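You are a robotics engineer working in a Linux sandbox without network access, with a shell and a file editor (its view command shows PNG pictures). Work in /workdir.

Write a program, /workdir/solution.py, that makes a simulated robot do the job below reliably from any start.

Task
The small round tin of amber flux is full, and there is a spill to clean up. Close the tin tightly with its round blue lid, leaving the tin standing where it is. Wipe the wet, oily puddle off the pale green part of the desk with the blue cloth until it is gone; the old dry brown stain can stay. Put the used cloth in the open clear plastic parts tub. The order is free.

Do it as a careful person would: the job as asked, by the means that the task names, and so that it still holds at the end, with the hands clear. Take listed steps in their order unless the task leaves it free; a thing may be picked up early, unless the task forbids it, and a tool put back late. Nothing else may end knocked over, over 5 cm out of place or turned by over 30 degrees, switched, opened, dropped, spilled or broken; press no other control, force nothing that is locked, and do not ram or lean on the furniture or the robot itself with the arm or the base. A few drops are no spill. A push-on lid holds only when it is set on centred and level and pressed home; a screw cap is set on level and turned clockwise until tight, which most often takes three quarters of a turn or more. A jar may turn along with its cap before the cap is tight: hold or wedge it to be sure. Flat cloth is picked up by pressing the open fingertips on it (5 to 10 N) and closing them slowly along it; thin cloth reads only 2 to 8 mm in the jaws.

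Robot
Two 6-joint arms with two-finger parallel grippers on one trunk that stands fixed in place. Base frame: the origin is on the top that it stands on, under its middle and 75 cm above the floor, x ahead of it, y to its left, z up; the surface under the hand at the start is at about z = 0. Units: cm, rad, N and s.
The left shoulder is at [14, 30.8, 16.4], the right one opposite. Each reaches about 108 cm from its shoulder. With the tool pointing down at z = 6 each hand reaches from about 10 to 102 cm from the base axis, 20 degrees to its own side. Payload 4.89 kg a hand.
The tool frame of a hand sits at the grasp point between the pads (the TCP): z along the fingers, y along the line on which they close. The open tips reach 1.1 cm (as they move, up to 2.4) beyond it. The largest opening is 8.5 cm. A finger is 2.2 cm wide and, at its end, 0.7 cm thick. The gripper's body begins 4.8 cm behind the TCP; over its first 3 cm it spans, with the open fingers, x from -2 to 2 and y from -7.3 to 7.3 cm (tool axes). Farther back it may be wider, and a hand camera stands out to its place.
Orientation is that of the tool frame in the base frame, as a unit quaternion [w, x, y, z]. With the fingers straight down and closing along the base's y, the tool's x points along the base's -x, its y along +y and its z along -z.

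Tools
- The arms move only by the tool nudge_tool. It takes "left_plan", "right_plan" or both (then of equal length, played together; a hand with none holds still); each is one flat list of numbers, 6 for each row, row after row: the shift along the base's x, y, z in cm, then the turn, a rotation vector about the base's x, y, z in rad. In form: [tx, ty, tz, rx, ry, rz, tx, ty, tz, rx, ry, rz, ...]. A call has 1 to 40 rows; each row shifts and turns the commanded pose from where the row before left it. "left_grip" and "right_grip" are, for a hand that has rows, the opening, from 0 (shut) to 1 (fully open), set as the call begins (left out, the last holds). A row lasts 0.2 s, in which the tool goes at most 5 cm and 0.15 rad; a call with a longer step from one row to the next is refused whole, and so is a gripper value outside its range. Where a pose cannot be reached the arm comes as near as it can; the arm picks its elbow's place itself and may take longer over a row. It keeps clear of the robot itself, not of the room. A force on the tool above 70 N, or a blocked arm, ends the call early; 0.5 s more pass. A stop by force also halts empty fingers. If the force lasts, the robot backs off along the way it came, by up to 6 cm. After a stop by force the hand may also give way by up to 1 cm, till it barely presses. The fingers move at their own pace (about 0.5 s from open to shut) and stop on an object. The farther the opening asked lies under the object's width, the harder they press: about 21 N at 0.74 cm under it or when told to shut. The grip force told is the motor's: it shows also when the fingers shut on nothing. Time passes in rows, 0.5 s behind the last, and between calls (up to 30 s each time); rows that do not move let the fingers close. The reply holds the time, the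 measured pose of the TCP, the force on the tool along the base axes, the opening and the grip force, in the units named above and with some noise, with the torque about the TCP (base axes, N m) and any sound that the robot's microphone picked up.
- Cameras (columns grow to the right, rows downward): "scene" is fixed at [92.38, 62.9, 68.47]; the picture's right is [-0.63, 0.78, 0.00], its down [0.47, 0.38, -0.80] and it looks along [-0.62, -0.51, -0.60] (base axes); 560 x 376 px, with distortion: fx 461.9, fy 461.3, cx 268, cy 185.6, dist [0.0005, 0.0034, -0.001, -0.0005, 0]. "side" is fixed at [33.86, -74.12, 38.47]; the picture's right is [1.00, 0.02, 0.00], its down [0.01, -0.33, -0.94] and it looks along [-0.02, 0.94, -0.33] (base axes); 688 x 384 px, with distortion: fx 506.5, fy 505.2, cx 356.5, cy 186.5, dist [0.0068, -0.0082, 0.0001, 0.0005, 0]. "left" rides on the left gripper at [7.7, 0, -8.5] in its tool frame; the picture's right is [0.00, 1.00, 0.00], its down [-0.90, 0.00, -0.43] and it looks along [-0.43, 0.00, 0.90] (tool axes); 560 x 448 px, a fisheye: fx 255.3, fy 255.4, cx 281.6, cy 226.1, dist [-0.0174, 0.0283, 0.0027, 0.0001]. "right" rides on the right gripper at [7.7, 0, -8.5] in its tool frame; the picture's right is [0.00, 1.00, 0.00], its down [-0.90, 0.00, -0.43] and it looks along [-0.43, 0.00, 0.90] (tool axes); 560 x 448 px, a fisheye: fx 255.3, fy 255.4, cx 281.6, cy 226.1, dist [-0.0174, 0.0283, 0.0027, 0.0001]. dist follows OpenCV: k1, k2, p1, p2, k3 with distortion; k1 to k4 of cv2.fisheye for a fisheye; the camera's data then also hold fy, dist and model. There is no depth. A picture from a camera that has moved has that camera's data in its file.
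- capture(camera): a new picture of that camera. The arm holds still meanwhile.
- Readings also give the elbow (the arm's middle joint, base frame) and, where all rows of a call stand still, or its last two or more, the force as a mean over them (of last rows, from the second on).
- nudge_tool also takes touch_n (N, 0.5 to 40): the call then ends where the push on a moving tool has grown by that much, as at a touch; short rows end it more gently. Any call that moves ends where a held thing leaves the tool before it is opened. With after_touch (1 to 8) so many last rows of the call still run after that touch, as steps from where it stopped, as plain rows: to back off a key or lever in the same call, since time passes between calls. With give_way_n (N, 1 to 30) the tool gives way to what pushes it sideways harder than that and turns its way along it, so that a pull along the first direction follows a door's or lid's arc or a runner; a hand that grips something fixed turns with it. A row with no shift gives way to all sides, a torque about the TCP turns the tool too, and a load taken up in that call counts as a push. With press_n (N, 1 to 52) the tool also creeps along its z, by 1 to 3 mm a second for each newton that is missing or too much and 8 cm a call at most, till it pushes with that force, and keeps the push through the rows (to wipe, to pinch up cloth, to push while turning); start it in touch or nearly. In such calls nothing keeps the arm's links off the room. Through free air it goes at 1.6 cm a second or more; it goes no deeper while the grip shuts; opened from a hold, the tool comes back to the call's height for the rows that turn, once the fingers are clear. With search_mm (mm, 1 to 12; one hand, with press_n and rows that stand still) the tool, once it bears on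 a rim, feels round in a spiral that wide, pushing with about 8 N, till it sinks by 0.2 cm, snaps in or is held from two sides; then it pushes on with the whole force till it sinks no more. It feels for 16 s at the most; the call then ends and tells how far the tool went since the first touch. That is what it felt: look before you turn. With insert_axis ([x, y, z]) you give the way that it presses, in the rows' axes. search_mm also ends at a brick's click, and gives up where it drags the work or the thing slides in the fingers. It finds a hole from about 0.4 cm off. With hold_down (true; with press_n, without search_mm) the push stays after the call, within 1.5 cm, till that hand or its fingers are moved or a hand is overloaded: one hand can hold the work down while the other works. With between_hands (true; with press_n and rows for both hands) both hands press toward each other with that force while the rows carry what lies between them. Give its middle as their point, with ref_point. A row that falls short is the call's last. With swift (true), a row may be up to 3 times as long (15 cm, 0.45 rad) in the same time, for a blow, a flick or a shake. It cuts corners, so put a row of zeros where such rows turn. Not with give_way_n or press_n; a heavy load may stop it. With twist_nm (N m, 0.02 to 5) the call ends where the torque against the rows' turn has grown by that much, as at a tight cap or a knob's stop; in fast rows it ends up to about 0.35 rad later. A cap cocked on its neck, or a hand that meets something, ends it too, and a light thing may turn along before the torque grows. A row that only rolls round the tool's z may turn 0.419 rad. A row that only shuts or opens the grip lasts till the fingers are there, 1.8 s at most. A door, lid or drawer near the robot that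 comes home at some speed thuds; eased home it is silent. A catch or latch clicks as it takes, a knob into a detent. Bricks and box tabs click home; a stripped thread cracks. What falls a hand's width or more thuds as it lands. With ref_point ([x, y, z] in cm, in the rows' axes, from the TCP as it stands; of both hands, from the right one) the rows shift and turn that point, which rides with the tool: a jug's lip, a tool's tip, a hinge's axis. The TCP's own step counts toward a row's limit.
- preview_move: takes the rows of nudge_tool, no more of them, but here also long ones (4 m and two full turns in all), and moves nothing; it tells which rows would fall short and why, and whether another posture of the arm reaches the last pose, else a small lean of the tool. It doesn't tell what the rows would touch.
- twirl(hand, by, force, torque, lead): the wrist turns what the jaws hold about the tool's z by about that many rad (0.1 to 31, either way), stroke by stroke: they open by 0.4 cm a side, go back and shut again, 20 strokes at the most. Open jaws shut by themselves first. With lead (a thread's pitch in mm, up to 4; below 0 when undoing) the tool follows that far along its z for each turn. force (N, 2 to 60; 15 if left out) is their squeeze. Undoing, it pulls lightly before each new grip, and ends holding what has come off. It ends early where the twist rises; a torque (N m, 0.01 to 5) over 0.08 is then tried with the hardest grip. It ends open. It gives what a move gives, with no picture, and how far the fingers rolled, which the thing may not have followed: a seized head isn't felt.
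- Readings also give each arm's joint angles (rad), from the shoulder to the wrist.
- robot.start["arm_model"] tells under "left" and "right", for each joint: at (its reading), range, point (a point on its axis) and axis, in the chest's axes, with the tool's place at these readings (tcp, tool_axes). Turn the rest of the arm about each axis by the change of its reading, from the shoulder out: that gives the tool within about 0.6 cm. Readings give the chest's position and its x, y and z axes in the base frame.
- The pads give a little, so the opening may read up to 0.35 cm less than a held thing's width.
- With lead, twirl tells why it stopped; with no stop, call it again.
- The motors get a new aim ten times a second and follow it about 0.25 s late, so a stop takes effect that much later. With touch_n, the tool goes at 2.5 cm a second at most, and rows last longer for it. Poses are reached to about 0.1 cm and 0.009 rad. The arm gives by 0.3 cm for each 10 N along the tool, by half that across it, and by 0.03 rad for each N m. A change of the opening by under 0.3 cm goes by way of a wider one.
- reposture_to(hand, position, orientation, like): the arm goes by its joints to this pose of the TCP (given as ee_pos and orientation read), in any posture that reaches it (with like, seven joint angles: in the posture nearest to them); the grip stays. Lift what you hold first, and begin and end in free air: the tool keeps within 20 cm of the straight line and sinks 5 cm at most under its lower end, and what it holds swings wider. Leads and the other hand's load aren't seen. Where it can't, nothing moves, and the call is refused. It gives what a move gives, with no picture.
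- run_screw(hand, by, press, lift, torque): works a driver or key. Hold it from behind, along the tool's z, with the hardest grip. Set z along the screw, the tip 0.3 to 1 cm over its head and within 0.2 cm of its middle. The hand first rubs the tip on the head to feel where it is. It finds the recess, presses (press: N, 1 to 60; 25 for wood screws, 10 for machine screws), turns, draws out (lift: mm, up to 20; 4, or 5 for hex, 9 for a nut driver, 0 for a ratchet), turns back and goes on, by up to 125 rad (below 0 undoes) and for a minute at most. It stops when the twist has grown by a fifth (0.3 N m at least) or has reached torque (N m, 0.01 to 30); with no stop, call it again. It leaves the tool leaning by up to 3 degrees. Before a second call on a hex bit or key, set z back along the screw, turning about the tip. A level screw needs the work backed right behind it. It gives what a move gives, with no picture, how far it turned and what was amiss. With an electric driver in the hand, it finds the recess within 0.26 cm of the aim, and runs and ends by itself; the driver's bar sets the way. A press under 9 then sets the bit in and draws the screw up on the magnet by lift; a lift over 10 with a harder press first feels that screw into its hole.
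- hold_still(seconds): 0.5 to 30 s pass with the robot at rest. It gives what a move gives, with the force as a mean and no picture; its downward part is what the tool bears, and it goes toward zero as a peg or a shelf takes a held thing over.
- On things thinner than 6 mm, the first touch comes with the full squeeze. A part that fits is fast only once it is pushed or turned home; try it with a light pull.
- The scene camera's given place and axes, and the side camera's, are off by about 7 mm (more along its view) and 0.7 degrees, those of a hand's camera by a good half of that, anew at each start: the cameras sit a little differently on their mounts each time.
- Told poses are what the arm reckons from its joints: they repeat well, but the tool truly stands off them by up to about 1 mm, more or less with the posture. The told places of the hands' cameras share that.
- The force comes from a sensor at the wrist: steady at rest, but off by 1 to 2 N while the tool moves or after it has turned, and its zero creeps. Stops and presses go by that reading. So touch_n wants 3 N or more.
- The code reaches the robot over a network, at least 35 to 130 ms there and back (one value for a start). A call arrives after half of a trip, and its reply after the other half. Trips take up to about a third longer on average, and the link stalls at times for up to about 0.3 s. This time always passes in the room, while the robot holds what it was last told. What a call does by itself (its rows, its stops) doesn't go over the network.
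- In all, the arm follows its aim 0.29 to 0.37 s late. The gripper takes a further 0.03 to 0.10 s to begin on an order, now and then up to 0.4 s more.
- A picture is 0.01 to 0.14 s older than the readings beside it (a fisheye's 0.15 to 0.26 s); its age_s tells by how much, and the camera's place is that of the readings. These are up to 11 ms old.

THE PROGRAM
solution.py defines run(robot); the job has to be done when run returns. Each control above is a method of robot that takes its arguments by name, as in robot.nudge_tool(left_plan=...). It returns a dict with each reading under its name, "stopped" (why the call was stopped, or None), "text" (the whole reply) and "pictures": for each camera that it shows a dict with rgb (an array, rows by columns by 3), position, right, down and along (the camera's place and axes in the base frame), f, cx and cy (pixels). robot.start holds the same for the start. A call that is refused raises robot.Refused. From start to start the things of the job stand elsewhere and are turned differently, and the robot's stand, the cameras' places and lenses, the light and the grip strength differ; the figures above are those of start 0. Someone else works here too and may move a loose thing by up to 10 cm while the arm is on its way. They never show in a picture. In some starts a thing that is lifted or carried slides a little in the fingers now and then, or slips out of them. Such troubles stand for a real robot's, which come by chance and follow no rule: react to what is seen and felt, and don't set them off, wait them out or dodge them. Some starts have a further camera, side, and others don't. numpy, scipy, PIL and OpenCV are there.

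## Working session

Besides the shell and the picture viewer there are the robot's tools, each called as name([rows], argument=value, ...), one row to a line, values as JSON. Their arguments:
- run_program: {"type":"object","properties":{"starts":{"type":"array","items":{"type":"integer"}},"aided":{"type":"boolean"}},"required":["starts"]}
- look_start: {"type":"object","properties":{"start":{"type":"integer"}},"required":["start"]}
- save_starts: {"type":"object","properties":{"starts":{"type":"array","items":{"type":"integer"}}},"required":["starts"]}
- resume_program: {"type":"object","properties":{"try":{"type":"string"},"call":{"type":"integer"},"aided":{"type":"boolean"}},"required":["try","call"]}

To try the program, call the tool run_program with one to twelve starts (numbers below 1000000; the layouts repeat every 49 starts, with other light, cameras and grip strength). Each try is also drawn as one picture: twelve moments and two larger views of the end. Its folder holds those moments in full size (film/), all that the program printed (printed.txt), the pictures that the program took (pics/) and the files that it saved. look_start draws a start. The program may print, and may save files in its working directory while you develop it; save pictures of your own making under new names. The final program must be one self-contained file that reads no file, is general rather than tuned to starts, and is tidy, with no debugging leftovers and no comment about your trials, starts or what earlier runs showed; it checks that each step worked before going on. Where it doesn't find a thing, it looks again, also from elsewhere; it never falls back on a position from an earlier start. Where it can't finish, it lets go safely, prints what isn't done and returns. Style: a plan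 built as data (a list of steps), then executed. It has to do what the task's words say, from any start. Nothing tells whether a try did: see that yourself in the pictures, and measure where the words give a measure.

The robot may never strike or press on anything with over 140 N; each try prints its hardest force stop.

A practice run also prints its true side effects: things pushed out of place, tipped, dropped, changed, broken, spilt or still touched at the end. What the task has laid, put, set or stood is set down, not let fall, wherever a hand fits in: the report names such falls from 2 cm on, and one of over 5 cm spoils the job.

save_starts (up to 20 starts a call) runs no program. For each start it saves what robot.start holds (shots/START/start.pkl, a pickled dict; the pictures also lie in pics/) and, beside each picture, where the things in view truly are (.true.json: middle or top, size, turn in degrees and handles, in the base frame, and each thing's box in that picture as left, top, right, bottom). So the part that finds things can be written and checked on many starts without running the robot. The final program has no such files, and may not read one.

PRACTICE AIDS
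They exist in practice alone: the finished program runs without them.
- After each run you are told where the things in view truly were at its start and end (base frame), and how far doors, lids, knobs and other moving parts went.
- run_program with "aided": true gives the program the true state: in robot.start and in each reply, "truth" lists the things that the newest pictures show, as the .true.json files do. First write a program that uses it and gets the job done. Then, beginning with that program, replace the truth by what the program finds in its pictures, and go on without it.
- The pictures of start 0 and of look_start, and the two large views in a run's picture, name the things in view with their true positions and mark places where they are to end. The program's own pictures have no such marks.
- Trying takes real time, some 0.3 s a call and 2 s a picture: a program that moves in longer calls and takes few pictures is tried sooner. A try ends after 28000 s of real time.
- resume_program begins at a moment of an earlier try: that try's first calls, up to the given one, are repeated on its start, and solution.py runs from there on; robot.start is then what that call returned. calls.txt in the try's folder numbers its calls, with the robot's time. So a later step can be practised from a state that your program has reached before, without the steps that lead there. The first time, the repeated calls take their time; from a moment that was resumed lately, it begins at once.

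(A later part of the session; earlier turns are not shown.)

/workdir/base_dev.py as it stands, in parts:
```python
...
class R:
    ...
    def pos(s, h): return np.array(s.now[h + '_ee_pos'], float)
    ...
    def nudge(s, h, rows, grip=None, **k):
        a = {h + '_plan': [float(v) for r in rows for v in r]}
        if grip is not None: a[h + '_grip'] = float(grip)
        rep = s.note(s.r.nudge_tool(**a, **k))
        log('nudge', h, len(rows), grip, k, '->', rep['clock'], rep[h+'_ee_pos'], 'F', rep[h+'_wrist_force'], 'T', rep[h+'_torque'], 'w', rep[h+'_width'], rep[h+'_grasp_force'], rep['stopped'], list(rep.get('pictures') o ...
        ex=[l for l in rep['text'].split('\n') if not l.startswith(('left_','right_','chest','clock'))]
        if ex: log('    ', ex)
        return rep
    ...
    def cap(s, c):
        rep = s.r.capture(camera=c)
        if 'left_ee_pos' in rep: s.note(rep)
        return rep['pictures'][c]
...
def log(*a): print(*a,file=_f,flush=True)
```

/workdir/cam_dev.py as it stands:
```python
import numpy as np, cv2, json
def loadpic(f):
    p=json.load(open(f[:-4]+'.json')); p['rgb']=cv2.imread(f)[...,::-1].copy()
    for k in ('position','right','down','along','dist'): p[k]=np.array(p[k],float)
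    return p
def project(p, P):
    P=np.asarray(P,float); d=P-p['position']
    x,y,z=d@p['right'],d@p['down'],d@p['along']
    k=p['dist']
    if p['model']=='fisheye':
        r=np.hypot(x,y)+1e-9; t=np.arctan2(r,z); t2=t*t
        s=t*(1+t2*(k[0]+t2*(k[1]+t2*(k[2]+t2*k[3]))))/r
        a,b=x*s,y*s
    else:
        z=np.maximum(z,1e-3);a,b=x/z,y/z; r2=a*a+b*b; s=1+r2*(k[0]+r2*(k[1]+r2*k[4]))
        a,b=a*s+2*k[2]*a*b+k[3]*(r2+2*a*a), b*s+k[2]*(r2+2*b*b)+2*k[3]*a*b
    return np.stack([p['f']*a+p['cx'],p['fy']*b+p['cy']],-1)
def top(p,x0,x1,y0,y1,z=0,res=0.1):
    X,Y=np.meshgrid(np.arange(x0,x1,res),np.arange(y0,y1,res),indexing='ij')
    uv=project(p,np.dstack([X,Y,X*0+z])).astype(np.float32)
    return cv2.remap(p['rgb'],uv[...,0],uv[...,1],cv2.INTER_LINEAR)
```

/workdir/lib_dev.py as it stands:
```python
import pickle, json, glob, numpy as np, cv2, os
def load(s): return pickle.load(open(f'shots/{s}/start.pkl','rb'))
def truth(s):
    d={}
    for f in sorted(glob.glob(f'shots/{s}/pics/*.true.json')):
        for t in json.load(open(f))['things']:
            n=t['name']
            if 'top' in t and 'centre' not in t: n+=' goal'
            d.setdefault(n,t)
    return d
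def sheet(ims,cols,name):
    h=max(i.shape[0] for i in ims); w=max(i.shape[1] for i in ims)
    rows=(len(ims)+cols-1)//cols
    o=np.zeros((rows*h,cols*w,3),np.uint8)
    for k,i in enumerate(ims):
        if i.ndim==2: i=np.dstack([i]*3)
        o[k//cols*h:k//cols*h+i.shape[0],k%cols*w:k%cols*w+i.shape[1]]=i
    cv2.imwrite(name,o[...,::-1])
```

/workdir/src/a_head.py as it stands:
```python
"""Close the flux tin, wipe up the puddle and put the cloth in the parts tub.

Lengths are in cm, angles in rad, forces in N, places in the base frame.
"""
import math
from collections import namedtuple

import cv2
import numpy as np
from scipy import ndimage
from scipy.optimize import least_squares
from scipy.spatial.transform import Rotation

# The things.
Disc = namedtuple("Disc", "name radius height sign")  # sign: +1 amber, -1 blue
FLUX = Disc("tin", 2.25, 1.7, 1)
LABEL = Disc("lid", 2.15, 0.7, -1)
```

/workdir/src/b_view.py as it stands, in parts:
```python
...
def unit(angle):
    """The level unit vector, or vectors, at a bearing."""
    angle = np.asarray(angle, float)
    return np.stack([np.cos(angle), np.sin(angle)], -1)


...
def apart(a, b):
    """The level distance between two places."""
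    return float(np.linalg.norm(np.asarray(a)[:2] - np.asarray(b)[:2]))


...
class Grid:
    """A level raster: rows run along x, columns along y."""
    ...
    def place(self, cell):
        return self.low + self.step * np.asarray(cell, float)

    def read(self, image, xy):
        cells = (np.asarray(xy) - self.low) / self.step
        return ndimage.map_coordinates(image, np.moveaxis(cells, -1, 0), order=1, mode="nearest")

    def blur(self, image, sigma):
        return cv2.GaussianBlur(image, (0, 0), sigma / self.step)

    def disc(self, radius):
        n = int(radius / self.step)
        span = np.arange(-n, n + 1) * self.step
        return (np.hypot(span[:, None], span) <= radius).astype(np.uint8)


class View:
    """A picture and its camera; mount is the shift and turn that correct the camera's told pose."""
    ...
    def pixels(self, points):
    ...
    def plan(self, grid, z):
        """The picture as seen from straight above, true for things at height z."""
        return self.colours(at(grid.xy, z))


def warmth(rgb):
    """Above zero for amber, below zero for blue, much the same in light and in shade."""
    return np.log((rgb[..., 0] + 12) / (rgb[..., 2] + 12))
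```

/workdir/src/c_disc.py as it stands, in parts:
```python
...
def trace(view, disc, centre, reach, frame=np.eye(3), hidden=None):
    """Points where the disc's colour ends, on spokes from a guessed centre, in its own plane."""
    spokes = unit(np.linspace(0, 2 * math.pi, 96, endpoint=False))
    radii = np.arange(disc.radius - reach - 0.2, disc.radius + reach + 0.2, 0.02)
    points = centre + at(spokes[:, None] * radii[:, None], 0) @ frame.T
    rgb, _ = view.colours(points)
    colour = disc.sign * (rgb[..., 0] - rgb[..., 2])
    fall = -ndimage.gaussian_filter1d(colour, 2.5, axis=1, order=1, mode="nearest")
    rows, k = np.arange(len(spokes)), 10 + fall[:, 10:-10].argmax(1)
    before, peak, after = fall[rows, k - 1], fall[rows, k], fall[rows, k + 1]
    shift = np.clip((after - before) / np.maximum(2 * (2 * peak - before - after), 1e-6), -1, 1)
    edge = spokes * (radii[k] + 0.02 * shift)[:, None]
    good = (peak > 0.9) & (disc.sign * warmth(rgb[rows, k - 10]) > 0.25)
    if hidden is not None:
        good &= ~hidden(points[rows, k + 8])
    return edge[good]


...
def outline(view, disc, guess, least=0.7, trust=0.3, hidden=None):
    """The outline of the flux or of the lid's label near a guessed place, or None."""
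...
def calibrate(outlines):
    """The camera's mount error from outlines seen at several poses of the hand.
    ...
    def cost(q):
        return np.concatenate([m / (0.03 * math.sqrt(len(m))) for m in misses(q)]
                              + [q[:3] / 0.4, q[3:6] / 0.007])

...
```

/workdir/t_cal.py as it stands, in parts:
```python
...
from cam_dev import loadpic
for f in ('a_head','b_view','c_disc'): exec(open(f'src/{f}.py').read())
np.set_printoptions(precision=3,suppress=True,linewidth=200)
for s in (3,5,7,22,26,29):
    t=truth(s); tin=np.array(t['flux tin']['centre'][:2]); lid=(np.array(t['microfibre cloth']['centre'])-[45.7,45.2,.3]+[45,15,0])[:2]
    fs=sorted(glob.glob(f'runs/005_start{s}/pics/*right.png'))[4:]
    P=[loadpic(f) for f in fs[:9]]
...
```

```bash
cd /workdir; cat > t_cal2.py <<'E'
from lib_dev import *
from cam_dev import loadpic
np.set_printoptions(precision=3,suppress=True,linewidth=200)
for name,expr in (('R-B','disc.sign * (rgb[..., 0] - rgb[..., 2])'),
   ('lin','(lambda l: (lambda c: c*130/np.maximum(c[:,:5].mean(1,keepdims=True),1e-3))(disc.sign * (l[..., 0] - l[..., 2])))((rgb/255)**2.2)'),
   ('ratio','disc.sign * warmth(rgb)*110'),
   ('sat','disc.sign * (rgb[..., 0] - rgb[..., 2])/(rgb[...,0]+rgb[...,2]+20)*250')):
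  for f in ('a_head','b_view','c_disc'): exec(open(f'src/{f}.py').read().replace('disc.sign * (rgb[..., 0] - rgb[..., 2])',expr))
  print(name)
  for s in (3,5,7,22,26,29):
    t=truth(s); tin=np.array(t['flux tin']['centre'][:2]); lid=(np.array(t['microfibre cloth']['centre'])-[45.7,45.2,.3]+[45,15,0])[:2]
    fs=sorted(glob.glob(f'runs/005_start{s}/pics/*right.png'))[4:]
    P=[loadpic(f) for f in fs[:9]]
    O=[outline(View(P[i]),FLUX,tin) for i in (0,1,2)]+[outline(View(P[i]),LABEL,lid) for i in (3,4,5)]
    m,f,e=calibrate([o for o in O if o])
    O=[outline(View(P[i],m),FLUX,tin) for i in (0,1,2)]+[outline(View(P[i],m),LABEL,lid) for i in (3,4,5,6)]
    print('  ',s,m[:3],np.array([o.radius if o else 0 for o in O]),np.r_[O[2].centre-tin,O[6].centre-lid],round(e,3))
E
python3 t_cal2.py
```

```text
R-B
   3 [0.161 0.349 0.391] [2.253 2.27  2.268 2.191 2.178 2.182 2.183] [-0.079 -0.068 -0.018 -0.07 ] 0.038
   5 [ 0.131 -0.071  0.186] [2.271 2.271 2.299 2.223 2.213 2.234 2.259] [0.034 0.107 0.152 0.087] 0.029
   7 [-0.312  0.337 -0.406] [2.219 2.244 2.245 2.175 2.166 2.164 2.175] [-0.079  0.046 -0.032  0.039] 0.027
   22 [ 0.202  0.13  -0.575] [2.186 2.169 2.177 2.143 2.143 2.124 2.108] [-0.059  0.032 -0.044  0.024] 0.048
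   26 [ 0.074  0.092 -0.53 ] [2.238 2.201 2.21  2.196 2.179 2.188 2.205] [0.066 0.245 0.208 0.123] 0.033
   29 [ 0.316 -0.153  0.583] [2.272 2.277 2.309 2.212 2.214 2.239 2.276] [-0.084  0.055  0.074  0.089] 0.026
lin
   3 [0.205 0.383 0.19 ] [2.348 2.239 2.207 2.22  2.217 2.221 2.237] [-0.155 -0.048  0.072 -0.048] 0.079
   5 [ 0.134 -0.051  0.097] [2.229 2.234 2.224 2.246 2.237 2.259 2.292] [-0.009  0.105  0.219  0.072] 0.03
   7 [-0.313  0.334 -0.445] [2.199 2.195 2.178 2.208 2.202 2.187 2.2  ] [-0.123  0.023 -0.004  0.019] 0.033
   22 [ 0.18   0.156 -0.591] [2.13  2.075 2.076 2.173 2.161 2.14  2.126] [-0.065  0.067 -0.003 -0.012] 0.049
   26 [ 0.074  0.086 -0.556] [2.205 2.207 2.166 2.217 2.216 2.204 2.229] [0.049 0.266 0.229 0.116] 0.039
   29 [ 0.298 -0.136  0.398] [2.249 2.254 2.217 2.242 2.257 2.277 2.337] [-0.129  0.104  0.19   0.06 ] 0.036
ratio
   3 [0.193 0.372 0.305] [2.241 2.274 2.28  2.248 2.138 2.173 2.182] [-0.088 -0.032  0.01  -0.039] 0.064
   5 [ 0.134 -0.003 -0.028] [2.322 2.304 2.35  2.247 0.    2.252 2.292] [0.076 0.08  0.267 0.077] 0.038
   7 [-0.34   0.388 -0.547] [2.225 2.266 2.279 2.196 2.177 2.17  2.181] [-0.065  0.045  0.028  0.041] 0.034
   22 [ 0.161  0.162 -0.766] [2.226 2.186 2.227 2.16  2.157 2.126 2.125] [-0.058  0.02   0.008  0.006] 0.056
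   26 [ 0.074  0.089 -0.552] [2.288 2.243 2.26  2.207 2.128 2.17  2.185] [0.087 0.265 0.178 0.144] 0.048
   29 [ 0.285 -0.126  0.615] [2.298 2.283 2.312 2.172 2.166 2.224 2.256] [-0.102  0.05   0.069  0.077] 0.039
sat
   3 [0.193 0.371 0.323] [2.245 2.279 2.285 2.251 2.144 2.178 2.184] [-0.086 -0.033  0.005 -0.041] 0.061
   5 [ 0.136 -0.008 -0.018] [2.333 2.321 2.364 2.253 0.    2.258 2.296] [0.078 0.083 0.266 0.083] 0.037
   7 [-0.342  0.385 -0.542] [2.236 2.281 2.291 2.202 2.191 2.178 2.187] [-0.063  0.046  0.028  0.051] 0.038
   22 [ 0.153  0.156 -0.766] [2.247 2.205 2.244 2.166 2.173 2.135 2.133] [-0.058  0.016  0.009  0.002] 0.057
   26 [ 0.029  0.116 -0.516] [2.328 2.251 2.291 2.21  2.134 2.177 2.185] [0.075 0.261 0.193 0.121] 0.05
   29 [ 0.303 -0.121  0.475] [2.326 2.308 2.347 2.254 2.187 2.251 2.292] [-0.094  0.073  0.116  0.095] 0.047
```

```bash
cd /workdir; cat > t_cal3.py <<'E'
from lib_dev import *
from cam_dev import loadpic
np.set_printoptions(precision=3,suppress=True,linewidth=200)
for f in ('a_head','b_view','c_disc'): exec(open(f'src/{f}.py').read().replace('q[:3] / 0.4','q[:3] / (.5,.5,.9)'))
for s in (3,5,7,22,26,29):
    t=truth(s); tin=np.array(t['flux tin']['centre'][:2]); lid=(np.array(t['microfibre cloth']['centre'])-[45.7,45.2,.3]+[45,15,0])[:2]
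    fs=sorted(glob.glob(f'runs/005_start{s}/pics/*right.png'))[1:]
    P=[loadpic(f) for f in fs[:10]]
    O=[outline(View(p),d,g) for p in P for d,g in ((FLUX,tin),(LABEL,lid)) if View(p).pixels(at(g,1))[2]]
    O=[o for o in O if o and o.share>.85]
    m,f,e=calibrate(O)
    print(s,len(O),m,{k:((v[0]-(tin if k=='tin' else lid)).round(3).tolist(),round(float(v[1]),3)) for k,v in f.items()},round(e,3))
    O=[outline(View(P[i],m),FLUX,tin) for i in (3,4,5)]+[outline(View(P[i],m),LABEL,lid) for i in (1,6,7,8,9)]
    print('  ',np.array([o.radius if o else 0 for o in O]),np.r_[O[2].centre-tin,O[-1].centre-lid])
E
python3 t_cal3.py; grep -h "TRUTH grip" -B1 runs/005_start{3,5,7,22,26,29}/printed.txt | head -0; for s in 3 5 7 22 26 29; do grep "3 0.5" runs/005_start$s/printed.txt | cut -c1-60; done
```

```text
3 14 [ 0.324  0.232  0.145 -0.012 -0.004  0.007] {'lid': ([-0.07, -0.058], 2.208), 'tin': ([-0.067, -0.031], 2.287)} 0.087
   [2.279 2.296 2.306 2.177 2.216 2.201 2.221 2.237] [-0.105 -0.038 -0.015 -0.018]
5 11 [ 0.317 -0.17   0.241 -0.003 -0.007  0.007] {'tin': ([0.01, 0.12], 2.241), 'lid': ([0.089, 0.123], 2.227)} 0.087
   [2.267 2.267 2.292 2.181 2.22  2.209 2.229 2.25 ] [0.005 0.135 0.086 0.14 ]
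7 14 [-0.348  0.249 -0.646  0.     0.002 -0.003] {'tin': ([-0.079, 0.017], 2.252), 'lid': ([-0.052, 0.037], 2.192)} 0.063
   [2.242 2.267 2.279 2.165 2.198 2.189 2.199 2.223] [-0.093  0.043 -0.014  0.041]
22 8 [ 0.243 -0.002 -0.975 -0.001 -0.     0.   ] {'lid': ([0.032, 0.008], 2.18), 'tin': ([-0.05, 0.056], 2.224)} 0.055
   [2.226 2.21  2.234 2.164 2.181 2.181 2.183 2.189] [-0.048  0.035  0.022  0.032]
26 9 [ 0.241  0.086 -0.391  0.007 -0.006  0.005] {'lid': ([0.137, 0.21], 2.171), 'tin': ([0.083, 0.228], 2.188)} 0.042
   [2.224 2.188 2.19  2.159 2.184 2.166 2.167 2.177] [0.048 0.273 0.158 0.176]
29 11 [ 0.213 -0.221  0.705 -0.004  0.008 -0.   ] {'lid': ([-0.027, 0.048], 2.201), 'tin': ([-0.11, 0.04], 2.252)} 0.102
   [2.26  2.265 2.292 2.178 2.201 2.203 2.22  2.249] [-0.113  0.033 -0.005  0.051]
nudge right 3 0.5 {} -> 33.1 [45.04, 9.98, 2.11] F [-0.1, -0
nudge right 3 0.5 {} -> 32.7 [50.0, 14.98, 2.14] F [-0.9, 0.
nudge right 3 0.5 {} -> 33.3 [45.0, 9.94, 2.09] F [0.0, -0.3
nudge right 3 0.5 {} -> 32.4 [49.99, 15.09, 2.1] F [0.0, 0.1
nudge right 3 0.5 {} -> 33.6 [50.01, 14.99, 2.03] F [-0.6, -
nudge right 3 0.5 {} -> 33.1 [44.99, 15.01, 2.08] F [-0.1, -
```

```bash
cd /workdir; sed -n 12,20p runs/006_start18/calls.txt; sed -n 1,14p runs/006_start18/log.txt | cut -c1-70; cat base_dev.py > solution.py; cat >> solution.py <<'E'

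def run(robot):
    r = R(robot)
    h='left'
    def S():
        r.cap(h); return np.array(r.truth['flux tin']['centre']), np.array(r.truth['flux tin lid']['centre'])
    def T(tag,rep=None):
        t,l=S(); print(tag, 'tin',t,'lid-tin',(l-t).round(2),'tilt',r.truth['flux tin lid']['tilt'],'tcp',r.pos(h), [l for l in rep['text'].split('\n') if not l.startswith(('left_','right_','chest','left joints'))] if rep else '')
    T('start')
    rep=r.nudge(h, [[0]*6]*8, press_n=15, search_mm=4); T('search',rep)
    r.nudge(h, [[0]*6]*3, grip=0.75); T('open')
    r.nudge(h, [[0,0,1,0,0,0]]*2)
    r.nudge(h, [[0]*6]*3, grip=0.3)
    r.nudge(h, [[0,0,-.2,0,0,0]]*15, touch_n=3); T('touch')
    rep=r.nudge(h, [[0]*6]*10, press_n=15); T('15',rep)
    rep=r.nudge(h, [[0]*6]*10, press_n=35); T('35',rep)
    r.nudge(h, [[0,0,1,0,0,0]]*3); T('end')
E
```

```text
12 14.9 s nudge_tool
13 15.8 s nudge_tool
14 15.9 s capture
15 17.4 s nudge_tool
16 19.3 s nudge_tool
17 19.4 s capture
18 21.7 s nudge_tool
19 21.8 s capture
20 21.9 s capture
nudge right 7 None {} -> 2.1 [46.95, -25.03, 32.06] F [-0.2, 0.2, 0.1]
     ["right joints allow a turn about the tool's z of: [2.967, -3.142
nudge left 12 0.8 {} -> 5.2 [41.9, 14.86, 14.06] F [0.2, 0.1, 0.7] T [
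     ["left joints allow a turn about the tool's z of: [3.316, -2.618]
nudge left 3 0.8 {} -> 6.7 [45.08, 15.13, 2.58] F [-0.5, -0.5, 1.2] T 
     ["left joints allow a turn about the tool's z of: [3.316, -2.618]
nudge left 13 None {'touch_n': 4} -> 8.7 [44.98, 15.07, 1.66] F [0.6, 
     ["left joints allow a turn about the tool's z of: [3.316, -2.618]
nudge left 2 None {} -> 9.8 [44.96, 15.07, 2.08] F [0.7, 0.5, -0.9] T 
     ["left joints allow a turn about the tool's z of: [3.316, -2.618]
nudge left 3 0.0 {} -> 11.3 [44.96, 15.07, 2.09] F [0.6, 0.3, -0.9] T 
     ["left joints allow a turn about the tool's z of: [3.316, -2.618]
nudge left 3 None {} -> 12.6 [44.96, 15.06, 5.09] F [0.3, 0.1, -1.0] T
     ["left joints allow a turn about the tool's z of: [3.316, -2.618]
```

resume_program(try="006_start18", call=14, aided=true)

```text
start 18: the program ran to its end; ended at 48 s after 15 calls; force stops 0; side effects: none; picture: runs/007_start18/film.png
truly, at the start (base frame, cm): flux tin middle [34.7, 17.6, 0.9], turned 64.0 degrees; microfibre cloth middle [45.7, 45.2, 0.3], its own corners [[56.8, 35.2, 0.3], [56.0, 55.6, 0.3], [35.4, 54.8, 0.3], [36.2, 34.4, 0.4]], 100% lying open; clear parts tub top [41.8, -13.9, 1.6], turned 125.0 degrees; white power bank middle [52.9, 6.5, 1.3], turned 34.0 degrees; black plastic cap middle [56.7, -3.7, 0.9], turned 45.0 degrees; black pen middle [45.7, 4.0, 0.8], turned 55.0 degrees; precision screwdriver middle [50.8, -9.4, 0.9], turned 61.0 degrees; spare slide switch middle [47.8, -10.2, 2.0], turned 33.0 degrees; pink plastic hook middle [41.4, -3.8, 0.7], turned -120.0 degrees; clear parts tub middle [41.9, -13.8, 4.1], turned 125.0 degrees; pink pull tab middle [40.3, -9.8, 1.8], turned -144.0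 degrees; flux tin lid middle [45.0, 15.0, 0.3], turned 90.0 degrees; patterned trimmer body middle [41.6, -14.1, 2.7], turned -169.0 degrees; trimmer cover middle [54.4, -17.6, 1.0], turned 57.0 degrees; trimmer power button middle [52.9, -20.1, 1.0], slid to -0.0 (shut 0.0, open 0.1); soldering iron button middle [30.4, -1.8, 4.4], slid to -0.0 (shut 0.0, open 0.1)
truly, at the end (base frame, cm): flux tin middle [34.4, 17.5, 0.9], turned 67.0 degrees; microfibre cloth middle [45.7, 45.2, 0.3], its own corners [[56.8, 35.2, 0.3], [56.0, 55.6, 0.3], [35.4, 54.8, 0.3], [36.2, 34.4, 0.4]], 100% lying open; clear parts tub top [41.8, -13.9, 1.6], turned 125.0 degrees; flux tin lid middle [35.1, 17.8, 1.9], turned 93.0 degrees; cell charger middle [27.0, 29.0, 1.9], turned -90.0 degrees; cell charger spring contact middle [28.7, 31.2, 3.0], slid to -0.06 (shut -0.1, open 0.2); battery cell middle [20.5, 16.2, 0.9], turned 180.0 degrees; battery cell middle [20.5, 20.4, 0.9], turned 180.0 degrees; spare cell tray middle [20.5, 16.0, 0.5], turned 90.0 degrees; battery cell middle [20.5, 12.0, 0.9], turned 180.0 degrees; charger button middle [25.8, 32.0, 2.5], slid to -0.0 (shut 0.0, open 0.1); black pen middle [45.7, 4.0, 0.8], turned 55.0 degrees; brass wool pot middle [23.4, 3.2, 1.6], turned 90.0 degrees; soldering iron button middle [30.4, -1.8, 4.4], slid to -0.0 (shut 0.0, open 0.1); cordless soldering iron middle [30.4, 0.0, 3.4], turned 90.0 degrees; soldering iron stand middle [30.4, -2.8, 2.0], turned 90.0 degrees
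truly, parts that move: trimmer power button slides from 0 (shut) to 1 (open) mm: -0 at the start, -0 to -0 on the way, -0 at the end; soldering iron button slides from 0 (shut) to 1 (open) mm: -0 at the start, -0 to -0 on the way, -0 at the end; contact cleaner nozzle slides from 0 (shut) to 3 (open) mm: -0 at the start, -0 to -0 on the way, -0 at the end; vise jaw slides from -9 (shut) to 22 (open) mm: -0 at the start, -0 to -0 on the way, -0 at the end; vise wing screw turns from 5160 (shut) to -2160 (open) degrees: -0 at the start, -0 to -0 on the way, -0 at the end; brass motor cam turns from 0 (shut) to 360 (open) degrees: -0 at the start, -0 to -0 on the way, -0 at the end; cell charger spring contact slides from -1 (shut) to 2 (open) mm: -0.6 at the start, -0.6 to -0.6 on the way, -0.6 at the end; charger button slides from 0 (shut) to 1 (open) mm: -0 at the start, -0 to -0 on the way, -0 at the end
start tin [34.7 17.6  0.9] lid-tin [0.3 0.1 1.3] tilt 1 tcp [34.96 17.68  3.92] 
search tin [34.5 17.5  0.8] lid-tin [0.6 0.2 1.2] tilt 4 tcp [35.04 17.65  3.65] ['clock: 33.3', 'the left tool went since the first touch: [0.06, -0.04, -0.04]']
open tin [34.5 17.5  0.9] lid-tin [0.6 0.2 1. ] tilt 12 tcp [35.04 17.66  3.68] 
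touch tin [34.5 17.5  0.9] lid-tin [0.6 0.2 1.1] tilt 0 tcp [34.97 17.57  4.75] 
15 tin [34.5 17.5  0.8] lid-tin [0.6 0.2 1.2] tilt 1 tcp [35.03 17.6   4.68] ['clock: 43.0']
35 tin [34.6 17.5  0.8] lid-tin [0.6 0.2 1.2] tilt 2 tcp [35.19 17.51  4.54] ['clock: 46.4']
end tin [34.4 17.5  0.9] lid-tin [0.7 0.3 1. ] tilt 13 tcp [34.87 17.71  5.34]
```

resume_program(try="006_start24", call=14, aided=true)

```text
start 24: the program ran to its end; ended at 46 s after 15 calls; force stops 0; side effects: flux/cap is still touched; picture: runs/008_start24/film.png
truly, at the start (base frame, cm): flux tin middle [37.7, 14.6, 0.9], turned 143.0 degrees; microfibre cloth middle [45.7, 45.2, 0.3], its own corners [[56.8, 35.2, 0.3], [56.0, 55.6, 0.3], [35.4, 54.8, 0.3], [36.2, 34.4, 0.4]], 100% lying open; clear parts tub top [41.8, -13.9, 1.6], turned 125.0 degrees; black plastic cap middle [56.7, -3.7, 0.9], turned 45.0 degrees; white power bank middle [52.9, 6.5, 1.3], turned 34.0 degrees; precision screwdriver middle [50.8, -9.4, 0.9], turned 61.0 degrees; spare slide switch middle [47.8, -10.2, 2.0], turned 33.0 degrees; black pen middle [45.7, 4.0, 0.8], turned 55.0 degrees; clear parts tub middle [41.9, -13.8, 4.1], turned 125.0 degrees; pink plastic hook middle [41.4, -3.8, 0.7], turned -120.0 degrees; pink pull tab middle [40.3, -9.8, 1.8], turned -144.0 degrees; trimmer cover middle [54.4, -17.6, 1.0], turned 57.0 degrees; patterned trimmer body middle [41.6, -14.1, 2.7], turned -169.0 degrees; trimmer power button middle [52.9, -20.1, 1.0], slid to -0.0 (shut 0.0, open 0.1); flux tin lid middle [45.0, 15.0, 0.3], turned 90.0 degrees; black trimmer stand middle [40.5, -19.4, 3.1], turned 125.0 degrees
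truly, at the end (base frame, cm): flux tin middle [37.8, 14.6, 0.9], turned 145.0 degrees; microfibre cloth middle [45.7, 45.2, 0.3], its own corners [[56.8, 35.2, 0.3], [56.0, 55.6, 0.3], [35.4, 54.8, 0.3], [36.2, 34.4, 0.4]], 100% lying open; clear parts tub top [41.8, -13.9, 1.6], turned 125.0 degrees; flux tin lid middle [38.1, 15.2, 2.0], turned 90.0 degrees; black pen middle [45.7, 4.0, 0.8], turned 55.0 degrees; battery cell middle [20.5, 16.2, 0.9], turned 180.0 degrees; white power bank middle [52.9, 6.5, 1.3], turned 34.0 degrees; cell charger middle [27.0, 29.0, 1.9], turned -90.0 degrees; spare cell tray middle [20.5, 16.0, 0.5], turned 90.0 degrees; battery cell middle [20.5, 12.0, 0.9], turned 180.0 degrees; soldering iron button middle [30.4, -1.8, 4.4], slid to -0.0 (shut 0.0, open 0.1); battery cell middle [20.5, 20.4, 0.9], turned 180.0 degrees; cell charger spring contact middle [28.7, 31.2, 3.0], slid to -0.06 (shut -0.1, open 0.2); brass wool pot middle [23.4, 3.2, 1.6], turned 90.0 degrees; cordless soldering iron middle [30.4, 0.0, 3.4], turned 90.0 degrees; pink plastic hook middle [41.4, -3.8, 0.7], turned -120.0 degrees
truly, parts that move: trimmer power button slides from 0 (shut) to 1 (open) mm: -0 at the start, -0 to -0 on the way, -0 at the end; contact cleaner nozzle slides from 0 (shut) to 3 (open) mm: -0 at the start, -0 to -0 on the way, -0 at the end; vise jaw slides from -9 (shut) to 22 (open) mm: -0 at the start, -0 to -0 on the way, -0 at the end; vise wing screw turns from 5160 (shut) to -2160 (open) degrees: -0 at the start, -0 to -0 on the way, -0 at the end; brass motor cam turns from 0 (shut) to 360 (open) degrees: -0 at the start, -0 to -0 on the way, -0 at the end; soldering iron button slides from 0 (shut) to 1 (open) mm: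 -0 at the start, -0 to -0 on the way, -0 at the end; cell charger spring contact slides from -1 (shut) to 2 (open) mm: -0.6 at the start, -0.6 to -0.6 on the way, -0.6 at the end
start tin [37.7 14.6  0.9] lid-tin [0.  0.4 1.3] tilt 0 tcp [37.76 14.98  4.  ] 
search tin [37.7 14.6  0.8] lid-tin [0.1 0.5 1.2] tilt 1 tcp [37.81 15.12  3.77] ['clock: 32.8', 'the left tool went since the first touch: [0.03, 0.15, -0.02]']
open tin [37.7 14.6  0.9] lid-tin [0.1 0.6 1.1] tilt 13 tcp [37.82 15.13  3.78] 
touch tin [37.7 14.6  0.9] lid-tin [0.1 0.5 1.1] tilt 0 tcp [37.81 15.18  4.77] 
15 tin [37.7 14.6  0.8] lid-tin [0.2 0.5 1.2] tilt 1 tcp [37.86 15.15  4.69] ['clock: 42.0']
35 tin [37.8 14.6  0.8] lid-tin [0.2 0.6 1.1] tilt 3 tcp [38.03 15.02  4.55] ['clock: 44.7']
end tin [37.8 14.6  0.9] lid-tin [0.2 0.6 1.1] tilt 4 tcp [37.79 15.14  4.89]
```

```bash
cd /workdir; python3 - <<'E'
import re
s=open('src/b_view.py').read()
s=s[:s.index('def warmth')]+'''def warmth(rgb):
    """Above zero for amber, below zero for blue, much the same in light and in shade."""
    return np.log((rgb[..., 0] + 12) / (rgb[..., 2] + 12))


def blueness(rgb):
    """High for the deep blue of lid and cloth, low for the robot's sky blue."""
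    return np.log((rgb[..., 2] + 12) / (rgb[..., :2].max(-1) + 12))


def lightness(rgb):
    return np.log(rgb.mean(-1) + 12)


def patches(mask):
    """The connected parts of a mask, largest first."""
    labels, count = ndimage.label(mask)
    sizes = np.bincount(labels.ravel(), minlength=count + 1)[1:]
    return [labels == i + 1 for i in np.argsort(-sizes)[:12]]
'''
open('src/b_view.py','w').write(s)
E
cat > src/d_find.py <<'E'


def disc_candidates(views, disc):
    """Places where a round spot of the disc's colour and size shows, likeliest first."""
    grid, found = Grid(*DESK, 0.25), []
    core = grid.disc(1.6).astype(np.float32)
    core /= core.sum()
    for view in views:
        rgb, seen = view.plan(grid, disc.height)
        hue = warmth(rgb) if disc.sign > 0 else 2 * blueness(rgb)
        inner = cv2.filter2D(hue, -1, core)
        smooth = grid.blur(hue, 0.3)
        around = np.sort([np.roll(smooth, tuple(np.rint(step / grid.step).astype(int)), (0, 1))
                          for step in 3.2 * unit(np.arange(12) * math.pi / 6)], axis=0)
        score = inner - around[-3]
        if disc.sign > 0:  # flux is smooth, brass wool is not
            light = lightness(rgb)
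            score -= 9 * cv2.filter2D(np.abs(light - grid.blur(light, 0.4)), -1, core)
        score[cv2.erode(seen.astype(np.uint8), grid.disc(1.8)) == 0] = 0
        peaks = (score == ndimage.maximum_filter(score, 15)) & (score > 0.2)
        found += [(score[tuple(cell)], grid.place(cell)) for cell in np.argwhere(peaks)]
    spots = []
    for score, xy in sorted(found, key=lambda f: -f[0]):
        if all(apart(xy, other) > 3 for other, _ in spots):
            spots.append((xy, score))
    return spots


# ---------------------------------------------------------------- cloth, puddle and tub

Cloth = namedtuple("Cloth", "centre yaw points")
Puddle = namedtuple("Puddle", "centre points")
Tub = namedtuple("Tub", "centre yaw score")


def cloth_in(view, z):
    """The largest stretch of deep blue, taken to lie at height z, or None."""
    grid = Grid(*DESK, 0.25)
    rgb, seen = view.plan(grid, z)
    mask = ((blueness(grid.blur(rgb, 0.2)) > 0.22) & seen).astype(np.uint8)
    mask = cv2.morphologyEx(mask, cv2.MORPH_CLOSE, grid.disc(0.5))
    parts = patches(cv2.morphologyEx(mask, cv2.MORPH_OPEN, grid.disc(1.0)))
    if not parts or parts[0].sum() * grid.step ** 2 < 45:
        return None
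    points = grid.xy[parts[0]]
    depth = ndimage.distance_transform_edt(parts[0])
    inner = grid.xy[depth > 0.6 * depth.max()]
    centre = inner[np.linalg.norm(inner - points.mean(0), axis=1).argmin()]
    yaw = math.radians(cv2.minAreaRect(points.astype(np.float32))[2])
    return Cloth(centre, (yaw + math.pi / 4) % (math.pi / 2) - math.pi / 4, points)


def puddles_in(view, least_area=3.0, least_tint=0.1):
    """Sharp-edged olive blots on the pale desk, largest first; brown ones do not count."""
    grid = Grid(*DESK, 0.2)
    rgb, seen = view.plan(grid, 0)
    rgb = grid.blur(rgb, 0.15)
    tint = np.log((rgb[..., 1] + 12) / (rgb[..., 2] + 12))
    red = np.log((rgb[..., 0] + 12) / (rgb[..., 1] + 12))
    light = lightness(rgb)
    levels = np.clip(128 + 200 * tint, 0, 255).astype(np.uint8)
    excess = tint - (cv2.medianBlur(levels, 71).astype(np.float32) - 128) / 200
    bright = np.percentile(light[seen], 85) if seen.any() else np.inf
    mask = ((excess > least_tint) & seen & (light > bright - 1.1)).astype(np.uint8)
    labels, count = ndimage.label(cv2.morphologyEx(mask, cv2.MORPH_OPEN, grid.disc(0.25)))
    found = []
    for part in (labels == i + 1 for i in range(count)):
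        if not least_area <= part.sum() * grid.step ** 2 <= 150:
            continue
        away = ndimage.distance_transform_edt(~ndimage.binary_fill_holes(part)) * grid.step
        ring = (away > 0.3) & (away < 0.9)
        step = np.median(tint[part]) - np.percentile(tint[ring], 75)
        on_pale_desk = (seen[ring].all() and np.median(red[ring]) < 0.15
                        and np.ptp(np.percentile(light[ring], (10, 90))) < 0.6
                        and -0.1 < np.median(light[ring]) - np.median(light[part]) < 0.5)
        olive = np.median(red[part]) - np.median(red[ring]) < 0.2 * step
        if on_pale_desk and olive and step > least_tint:
            found.append(Puddle(grid.xy[part].mean(0), grid.xy[part]))
    return sorted(found, key=lambda p: -len(p.points))


def tub_rim(yaw, grow=0.0):
    """Evenly spaced points of the tub's rim about its middle, and the outward directions there."""
    half = np.array(TUB_SIZE) / 2 - TUB_CORNER
    points, normals = [], []
    for quarter, corner in enumerate(half * [(1, 1), (-1, 1), (-1, -1), (1, -1)]):
        turn = quarter * math.pi / 2
        length = 2 * half[(quarter + 1) % 2]
        for back in np.arange(length, 0, -0.8):
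            points.append(corner - back * unit(turn + math.pi / 2))
            normals.append(unit(turn))
        for bend in np.arange(4) * math.pi / 8:
            points.append(corner)
            normals.append(unit(turn + bend))
    axes = np.array([unit(yaw), unit(yaw + math.pi / 2)])
    return (np.array(points) + (TUB_CORNER + grow) * np.array(normals)) @ axes, np.array(normals) @ axes


def tub_in(view):
    """The tub by its rim, a pale line of known shape and height, or None."""
    grid = Grid(*DESK, 0.25)
    rgb, seen = view.plan(grid, TUB_RIM)
    light = grid.blur(np.log(rgb.min(-1) + 12), 0.15)
    seen &= blueness(rgb) < 0.22
    ridges = []
    for across in unit(np.arange(12) * math.pi / 12):
        sides = np.maximum(grid.read(light, grid.xy + 0.75 * across), grid.read(light, grid.xy - 0.75 * across))
        ridges.append(np.clip((light - sides) / 0.15, 0, 1) * seen)
    ridges = np.pad(np.array(ridges, np.float32), ((0, 0), (60, 60), (60, 60)))
    best = Tub(None, 0.0, 0.0)
    for yaw in np.radians(np.arange(-90, 90, 2)):
        points, normals = tub_rim(yaw)
        kinds = np.rint(np.arctan2(normals[:, 1], normals[:, 0]) * 12 / math.pi).astype(int) % 12
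        votes = np.zeros(light.shape, np.float32)
        for kind, (i, j) in zip(kinds, np.rint(points / grid.step).astype(int) + 60):
            votes += ridges[kind, i:i + light.shape[0], j:j + light.shape[1]]
        if votes.max() / len(points) > best.score:
            cell = np.unravel_index(votes.argmax(), votes.shape)
            best = Tub(grid.place(cell), yaw, float(votes.max()) / len(points))
    return best if best.score > TUB_SURE else None
E
cat >> src/a_head.py <<'E'
TUB_SIZE, TUB_CORNER, TUB_RIM, TUB_SURE = (21.6, 12.3), 2.0, 6.6, 0.0
DESK = ((2.0, -50.0), (76.0, 76.0))
E
cat > t_find.py <<'E'
from lib_dev import *
from cam_dev import loadpic
import time
for f in ('a_head','b_view','c_disc','d_find'): exec(open(f'src/{f}.py').read())
np.set_printoptions(precision=1,suppress=True,linewidth=200)
def show(c,t): return ' '.join(('*' if apart(x,t)<2.5 else f'{x}')+f'{s:.2f}' for x,s in c[:3])
def rep(s,V,tag):
    t=truth(s); sh=(np.array(t['microfibre cloth']['centre'])-[45.7,45.2,.3])[:2]
    cl=cloth_in(V,.3); pu=puddles_in(V); t0=time.time(); tb=tub_in(V); t0=time.time()-t0
    print(s,tag,'T',show(disc_candidates([V],FLUX),t['flux tin']['centre']),'| L',show(disc_candidates([V],LABEL),sh+[45,15]),'| C',cl and (cl.centre-sh-[45.7,45.2],len(cl.points)//16),'| P',[(p.centre-sh,len(p.points)//25) for p in pu],'| B',tb.centre-sh-[41.9,-13.8],round(np.degrees(tb.yaw)),round(tb.score,2))
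if __name__=='__main__':
  for s in range(0,30,2): rep(s,View(load(s)['pictures']['right']),'r')
  for s in (3,5,7,22,26,29):
    for f in sorted(glob.glob(f'runs/005_start{s}/pics/*right.png'))[1:4]: rep(s,View(loadpic(f)),'v')
E
time python3 t_find.py | sed 's/array//g'
```

```text
0 r T  | L *0.83 [24.2 28.2]0.27 [72.5 -4. ]0.23 | C (([-0.2, -0.7]), 409) | P [(([43.5, 25.7]), 15)] | B [-0.6 -0.4] 36 0.97
2 r T  | L *0.96 [70. -5.]0.58 [25.  29.5]0.20 | C (([ 0., -1.]), 406) | P [(([43.9, 25.5]), 16)] | B [-0.6 -0.2] 34 0.92
4 r T  | L *1.03 [75.5 -2.8]0.75 [ 22.8 -24. ]0.42 | C (([-0.5, -0.2]), 426) | P [(([43.7, 25.7]), 16), (([20.2, 11.7]), 7)] | B [-0.1  0.3] 36 0.63
6 r T *0.40 | L *0.93 [75.8 -1. ]0.56 [25.2 20.8]0.25 | C (([-0.5, -1.5]), 391) | P [(([43.6, 25.2]), 15)] | B [-0.4  0.1] 36 0.8
8 r T *0.54 [66.8 -7.5]0.30 | L *0.89 [ 48.  -27.8]0.25 [36.8 -4.8]0.24 | C (([ 1. , -1.5]), 329) | P [(([43.5, 26.1]), 16)] | B [-0.4 -0.4] 36 0.84
10 r T *0.30 [75.2 -2. ]0.25 [60.8 -2.8]0.20 | L *1.00 [70. -6.]0.42 [ 38.5 -47.5]0.30 | C (([ 0.3, -2. ]), 372) | P [(([44. , 25.2]), 15)] | B [-0.4  0.1] 34 0.89
12 r T  | L *0.83 [71.5 -9. ]0.53 [74.5 -9.2]0.50 | C (([ 0., -1.]), 403) | P [(([44.1, 25.5]), 15)] | B [-0.1  0.3] 34 0.85
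14 r T *0.97 | L *1.14 [75.8 -1.8]0.67 [ 21.2 -19.8]0.67 | C (([-1.5, -0.2]), 366) | P [(([43.9, 25.5]), 15)] | B [-0.4 -0.4] 36 0.83
16 r T *0.64 [75.8 -1.8]0.24 | L *0.78 [72.8 -5.8]0.46 | C (([ 3., -3.]), 240) | P [(([44. , 25.7]), 16)] | B [-0.1 -0.2] 36 0.77
18 r T  | L *0.82 [73.  -5.2]0.45 [ 54.5 -16.5]0.25 | C (([ 0.8, -2. ]), 362) | P [(([44. , 25.2]), 15)] | B [-0.4 -0.4] 34 0.86
20 r T *0.49 [74.5 -1.2]0.25 | L *0.97 [72.2 -5. ]0.39 [ 43.2 -21.2]0.24 | C (([ 1.5, -1. ]), 335) | P [] | B [0.1 0.6] 36 0.84
22 r T [67.5 -1.2]0.34 | L *0.90 [ 48.5 -21.8]0.22 | C (([ 0.8, -1. ]), 402) | P [(([44.6, 25.4]), 15)] | B [0.6 0.6] 34 0.61
24 r T  | L *0.81 [71.5 -5. ]0.37 [ 54.8 -15.5]0.22 | C (([ 3. , -2.7]), 247) | P [(([44.2, 26. ]), 16)] | B [-0.1  0.3] 36 0.71
26 r T [73.2 -9. ]0.23 | L *0.96 [37.8  0.2]0.22 [ 48.5 -22.2]0.22 | C (([ 2.3, -2.7]), 301) | P [(([44.5, 25.5]), 15)] | B [0.4 0.1] 34 0.76
28 r T *0.34 [74.5 -2.2]0.22 | L *0.74 [ 42.5 -22.2]0.23 [72.2 -6. ]0.23 | C (([ 1.5, -0.7]), 349) | P [(([43.8, 26.4]), 16)] | B [-0.6 -0.2] 36 0.71
3 v T *1.08 | L *0.74 [ 68.  -11.5]0.29 [31.  -4.8]0.22 | C (([-0.2, -2. ]), 370) | P [] | B [-0.9 -0.4] 36 0.94
3 v T *1.08 | L *0.80 [24.2 23.5]0.37 [31.5 -4.8]0.22 | C (([-1. , -0.2]), 435) | P [] | B [-0.6 -0.4] 36 0.63
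3 v T *1.00 | L *0.84 [25.2 22.2]0.36 [20.  10.8]0.35 | C (([-5.7, -0.5]), 227) | P [] | B [-0.6 -0.7] 36 0.5
5 v T *0.89 [ 28.5 -30.8]0.37 | L *1.00 [75.8 -8. ]0.47 [24.8 16.5]0.30 | C (([ 0.8, -0.7]), 355) | P [(([43.9, 26.3]), 16)] | B [-0.1 -0.2] 36 0.84
5 v T *0.72 | L *1.02 [25.8 16. ]0.33 [30.2 29. ]0.30 | C (([0.3, 0.5]), 433) | P [(([44.2, 26. ]), 17)] | B [ 0.1 -0.4] 36 0.87
5 v T *1.16 [ 28. -36.]0.31 [ 27.8 -32.2]0.23 | L *1.11 [ 21.8 -26. ]0.64 [30.8 73.2]0.47 | C (([-7.5,  0.8]), 102) | P [] | B [-26.4  16.6] 0 0.35
7 v T *1.17 [75.5 -7.5]0.36 [61.  -7.8]0.22 | L *1.05 [ 69.8 -11.5]0.30 [21.5 11. ]0.28 | C (([ 0.8, -2. ]), 364) | P [(([44.2, 25.3]), 14)] | B [-0.1  0.3] 34 0.87
7 v T *1.19 | L *1.08 [25.2 24. ]0.21 | C (([ 0. , -0.2]), 405) | P [(([44.1, 26.2]), 15)] | B [-0.6  1.1] 34 0.66
7 v T *1.18 [23.2 -1.5]0.22 [ 22.5 -35. ]0.21 | L *1.15 [ 16.2 -29.2]0.62 [31.5 75.5]0.43 | C (([-5.2, -0.2]), 204) | P [] | B [-0.6  0.6] 34 0.52
22 v T [ 29.5 -29.8]0.32 | L *1.02 [73.2 -8. ]0.56 [26.2 15.8]0.31 | C (([ 1., -2.]), 376) | P [(([44.5, 25. ]), 14)] | B [ 0.1 -0.2] 34 0.64
22 v T  | L *1.00 [31.  28.2]0.31 [26.5 16.2]0.29 | C (([ 0.5, -0.7]), 408) | P [(([44.3, 25.5]), 15)] | B [0.1 1.1] 34 0.61
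22 v T *0.77 [ 27.8 -33.2]0.27 [ 27.5 -29.5]0.26 | L *1.16 [ 21.5 -24.2]0.55 [26. 16.]0.40 | C (([-7.5, -0.7]), 97) | P [] | B [-23.9  16.8] 0 0.33
26 v T [ 29.5 -30. ]0.21 | L *1.07 [74.2 -8. ]0.76 [26. 16.]0.32 | C (([ 0.8, -1.5]), 373) | P [(([44.2, 25.5]), 15)] | B [0.4 0.1] 36 0.89
26 v T  | L *1.11 [26.  16.5]0.30 [30.8 28.8]0.21 | C (([ 0.3, -0.2]), 417) | P [(([44.4, 26. ]), 16)] | B [0.4 0.8] 34 0.76
26 v T *0.23 | L *1.20 [ 22. -25.]0.62 [26.2 16. ]0.38 | C (([-7.7,  0. ]), 100) | P [] | B [-12.1  15.1] 0 0.38
29 v T [75.8 -4. ]0.22 [ 23.  -32.2]0.21 | L *0.95 [ 59.2 -48.8]0.24 [31.2  0.2]0.23 | C (([ 2., -2.]), 314) | P [(([44. , 25.9]), 16)] | B [-0.1 -0.4] 34 0.58
29 v T  | L *0.94 [24.5 29. ]0.27 [31.8  0.2]0.21 | C (([0. , 0.3]), 446) | P [(([44. , 25.8]), 17)] | B [-0.1 -1.2] 36 0.59
29 v T *0.63 | L *0.99 [ 15.8 -27.2]0.76 [31.  73.5]0.36 | C (([-5.2,  0.3]), 213) | P [] | B [-0.4 -1.4] 38 0.41
real	0m31.606s
user	0m30.910s
sys	0m1.121s
```

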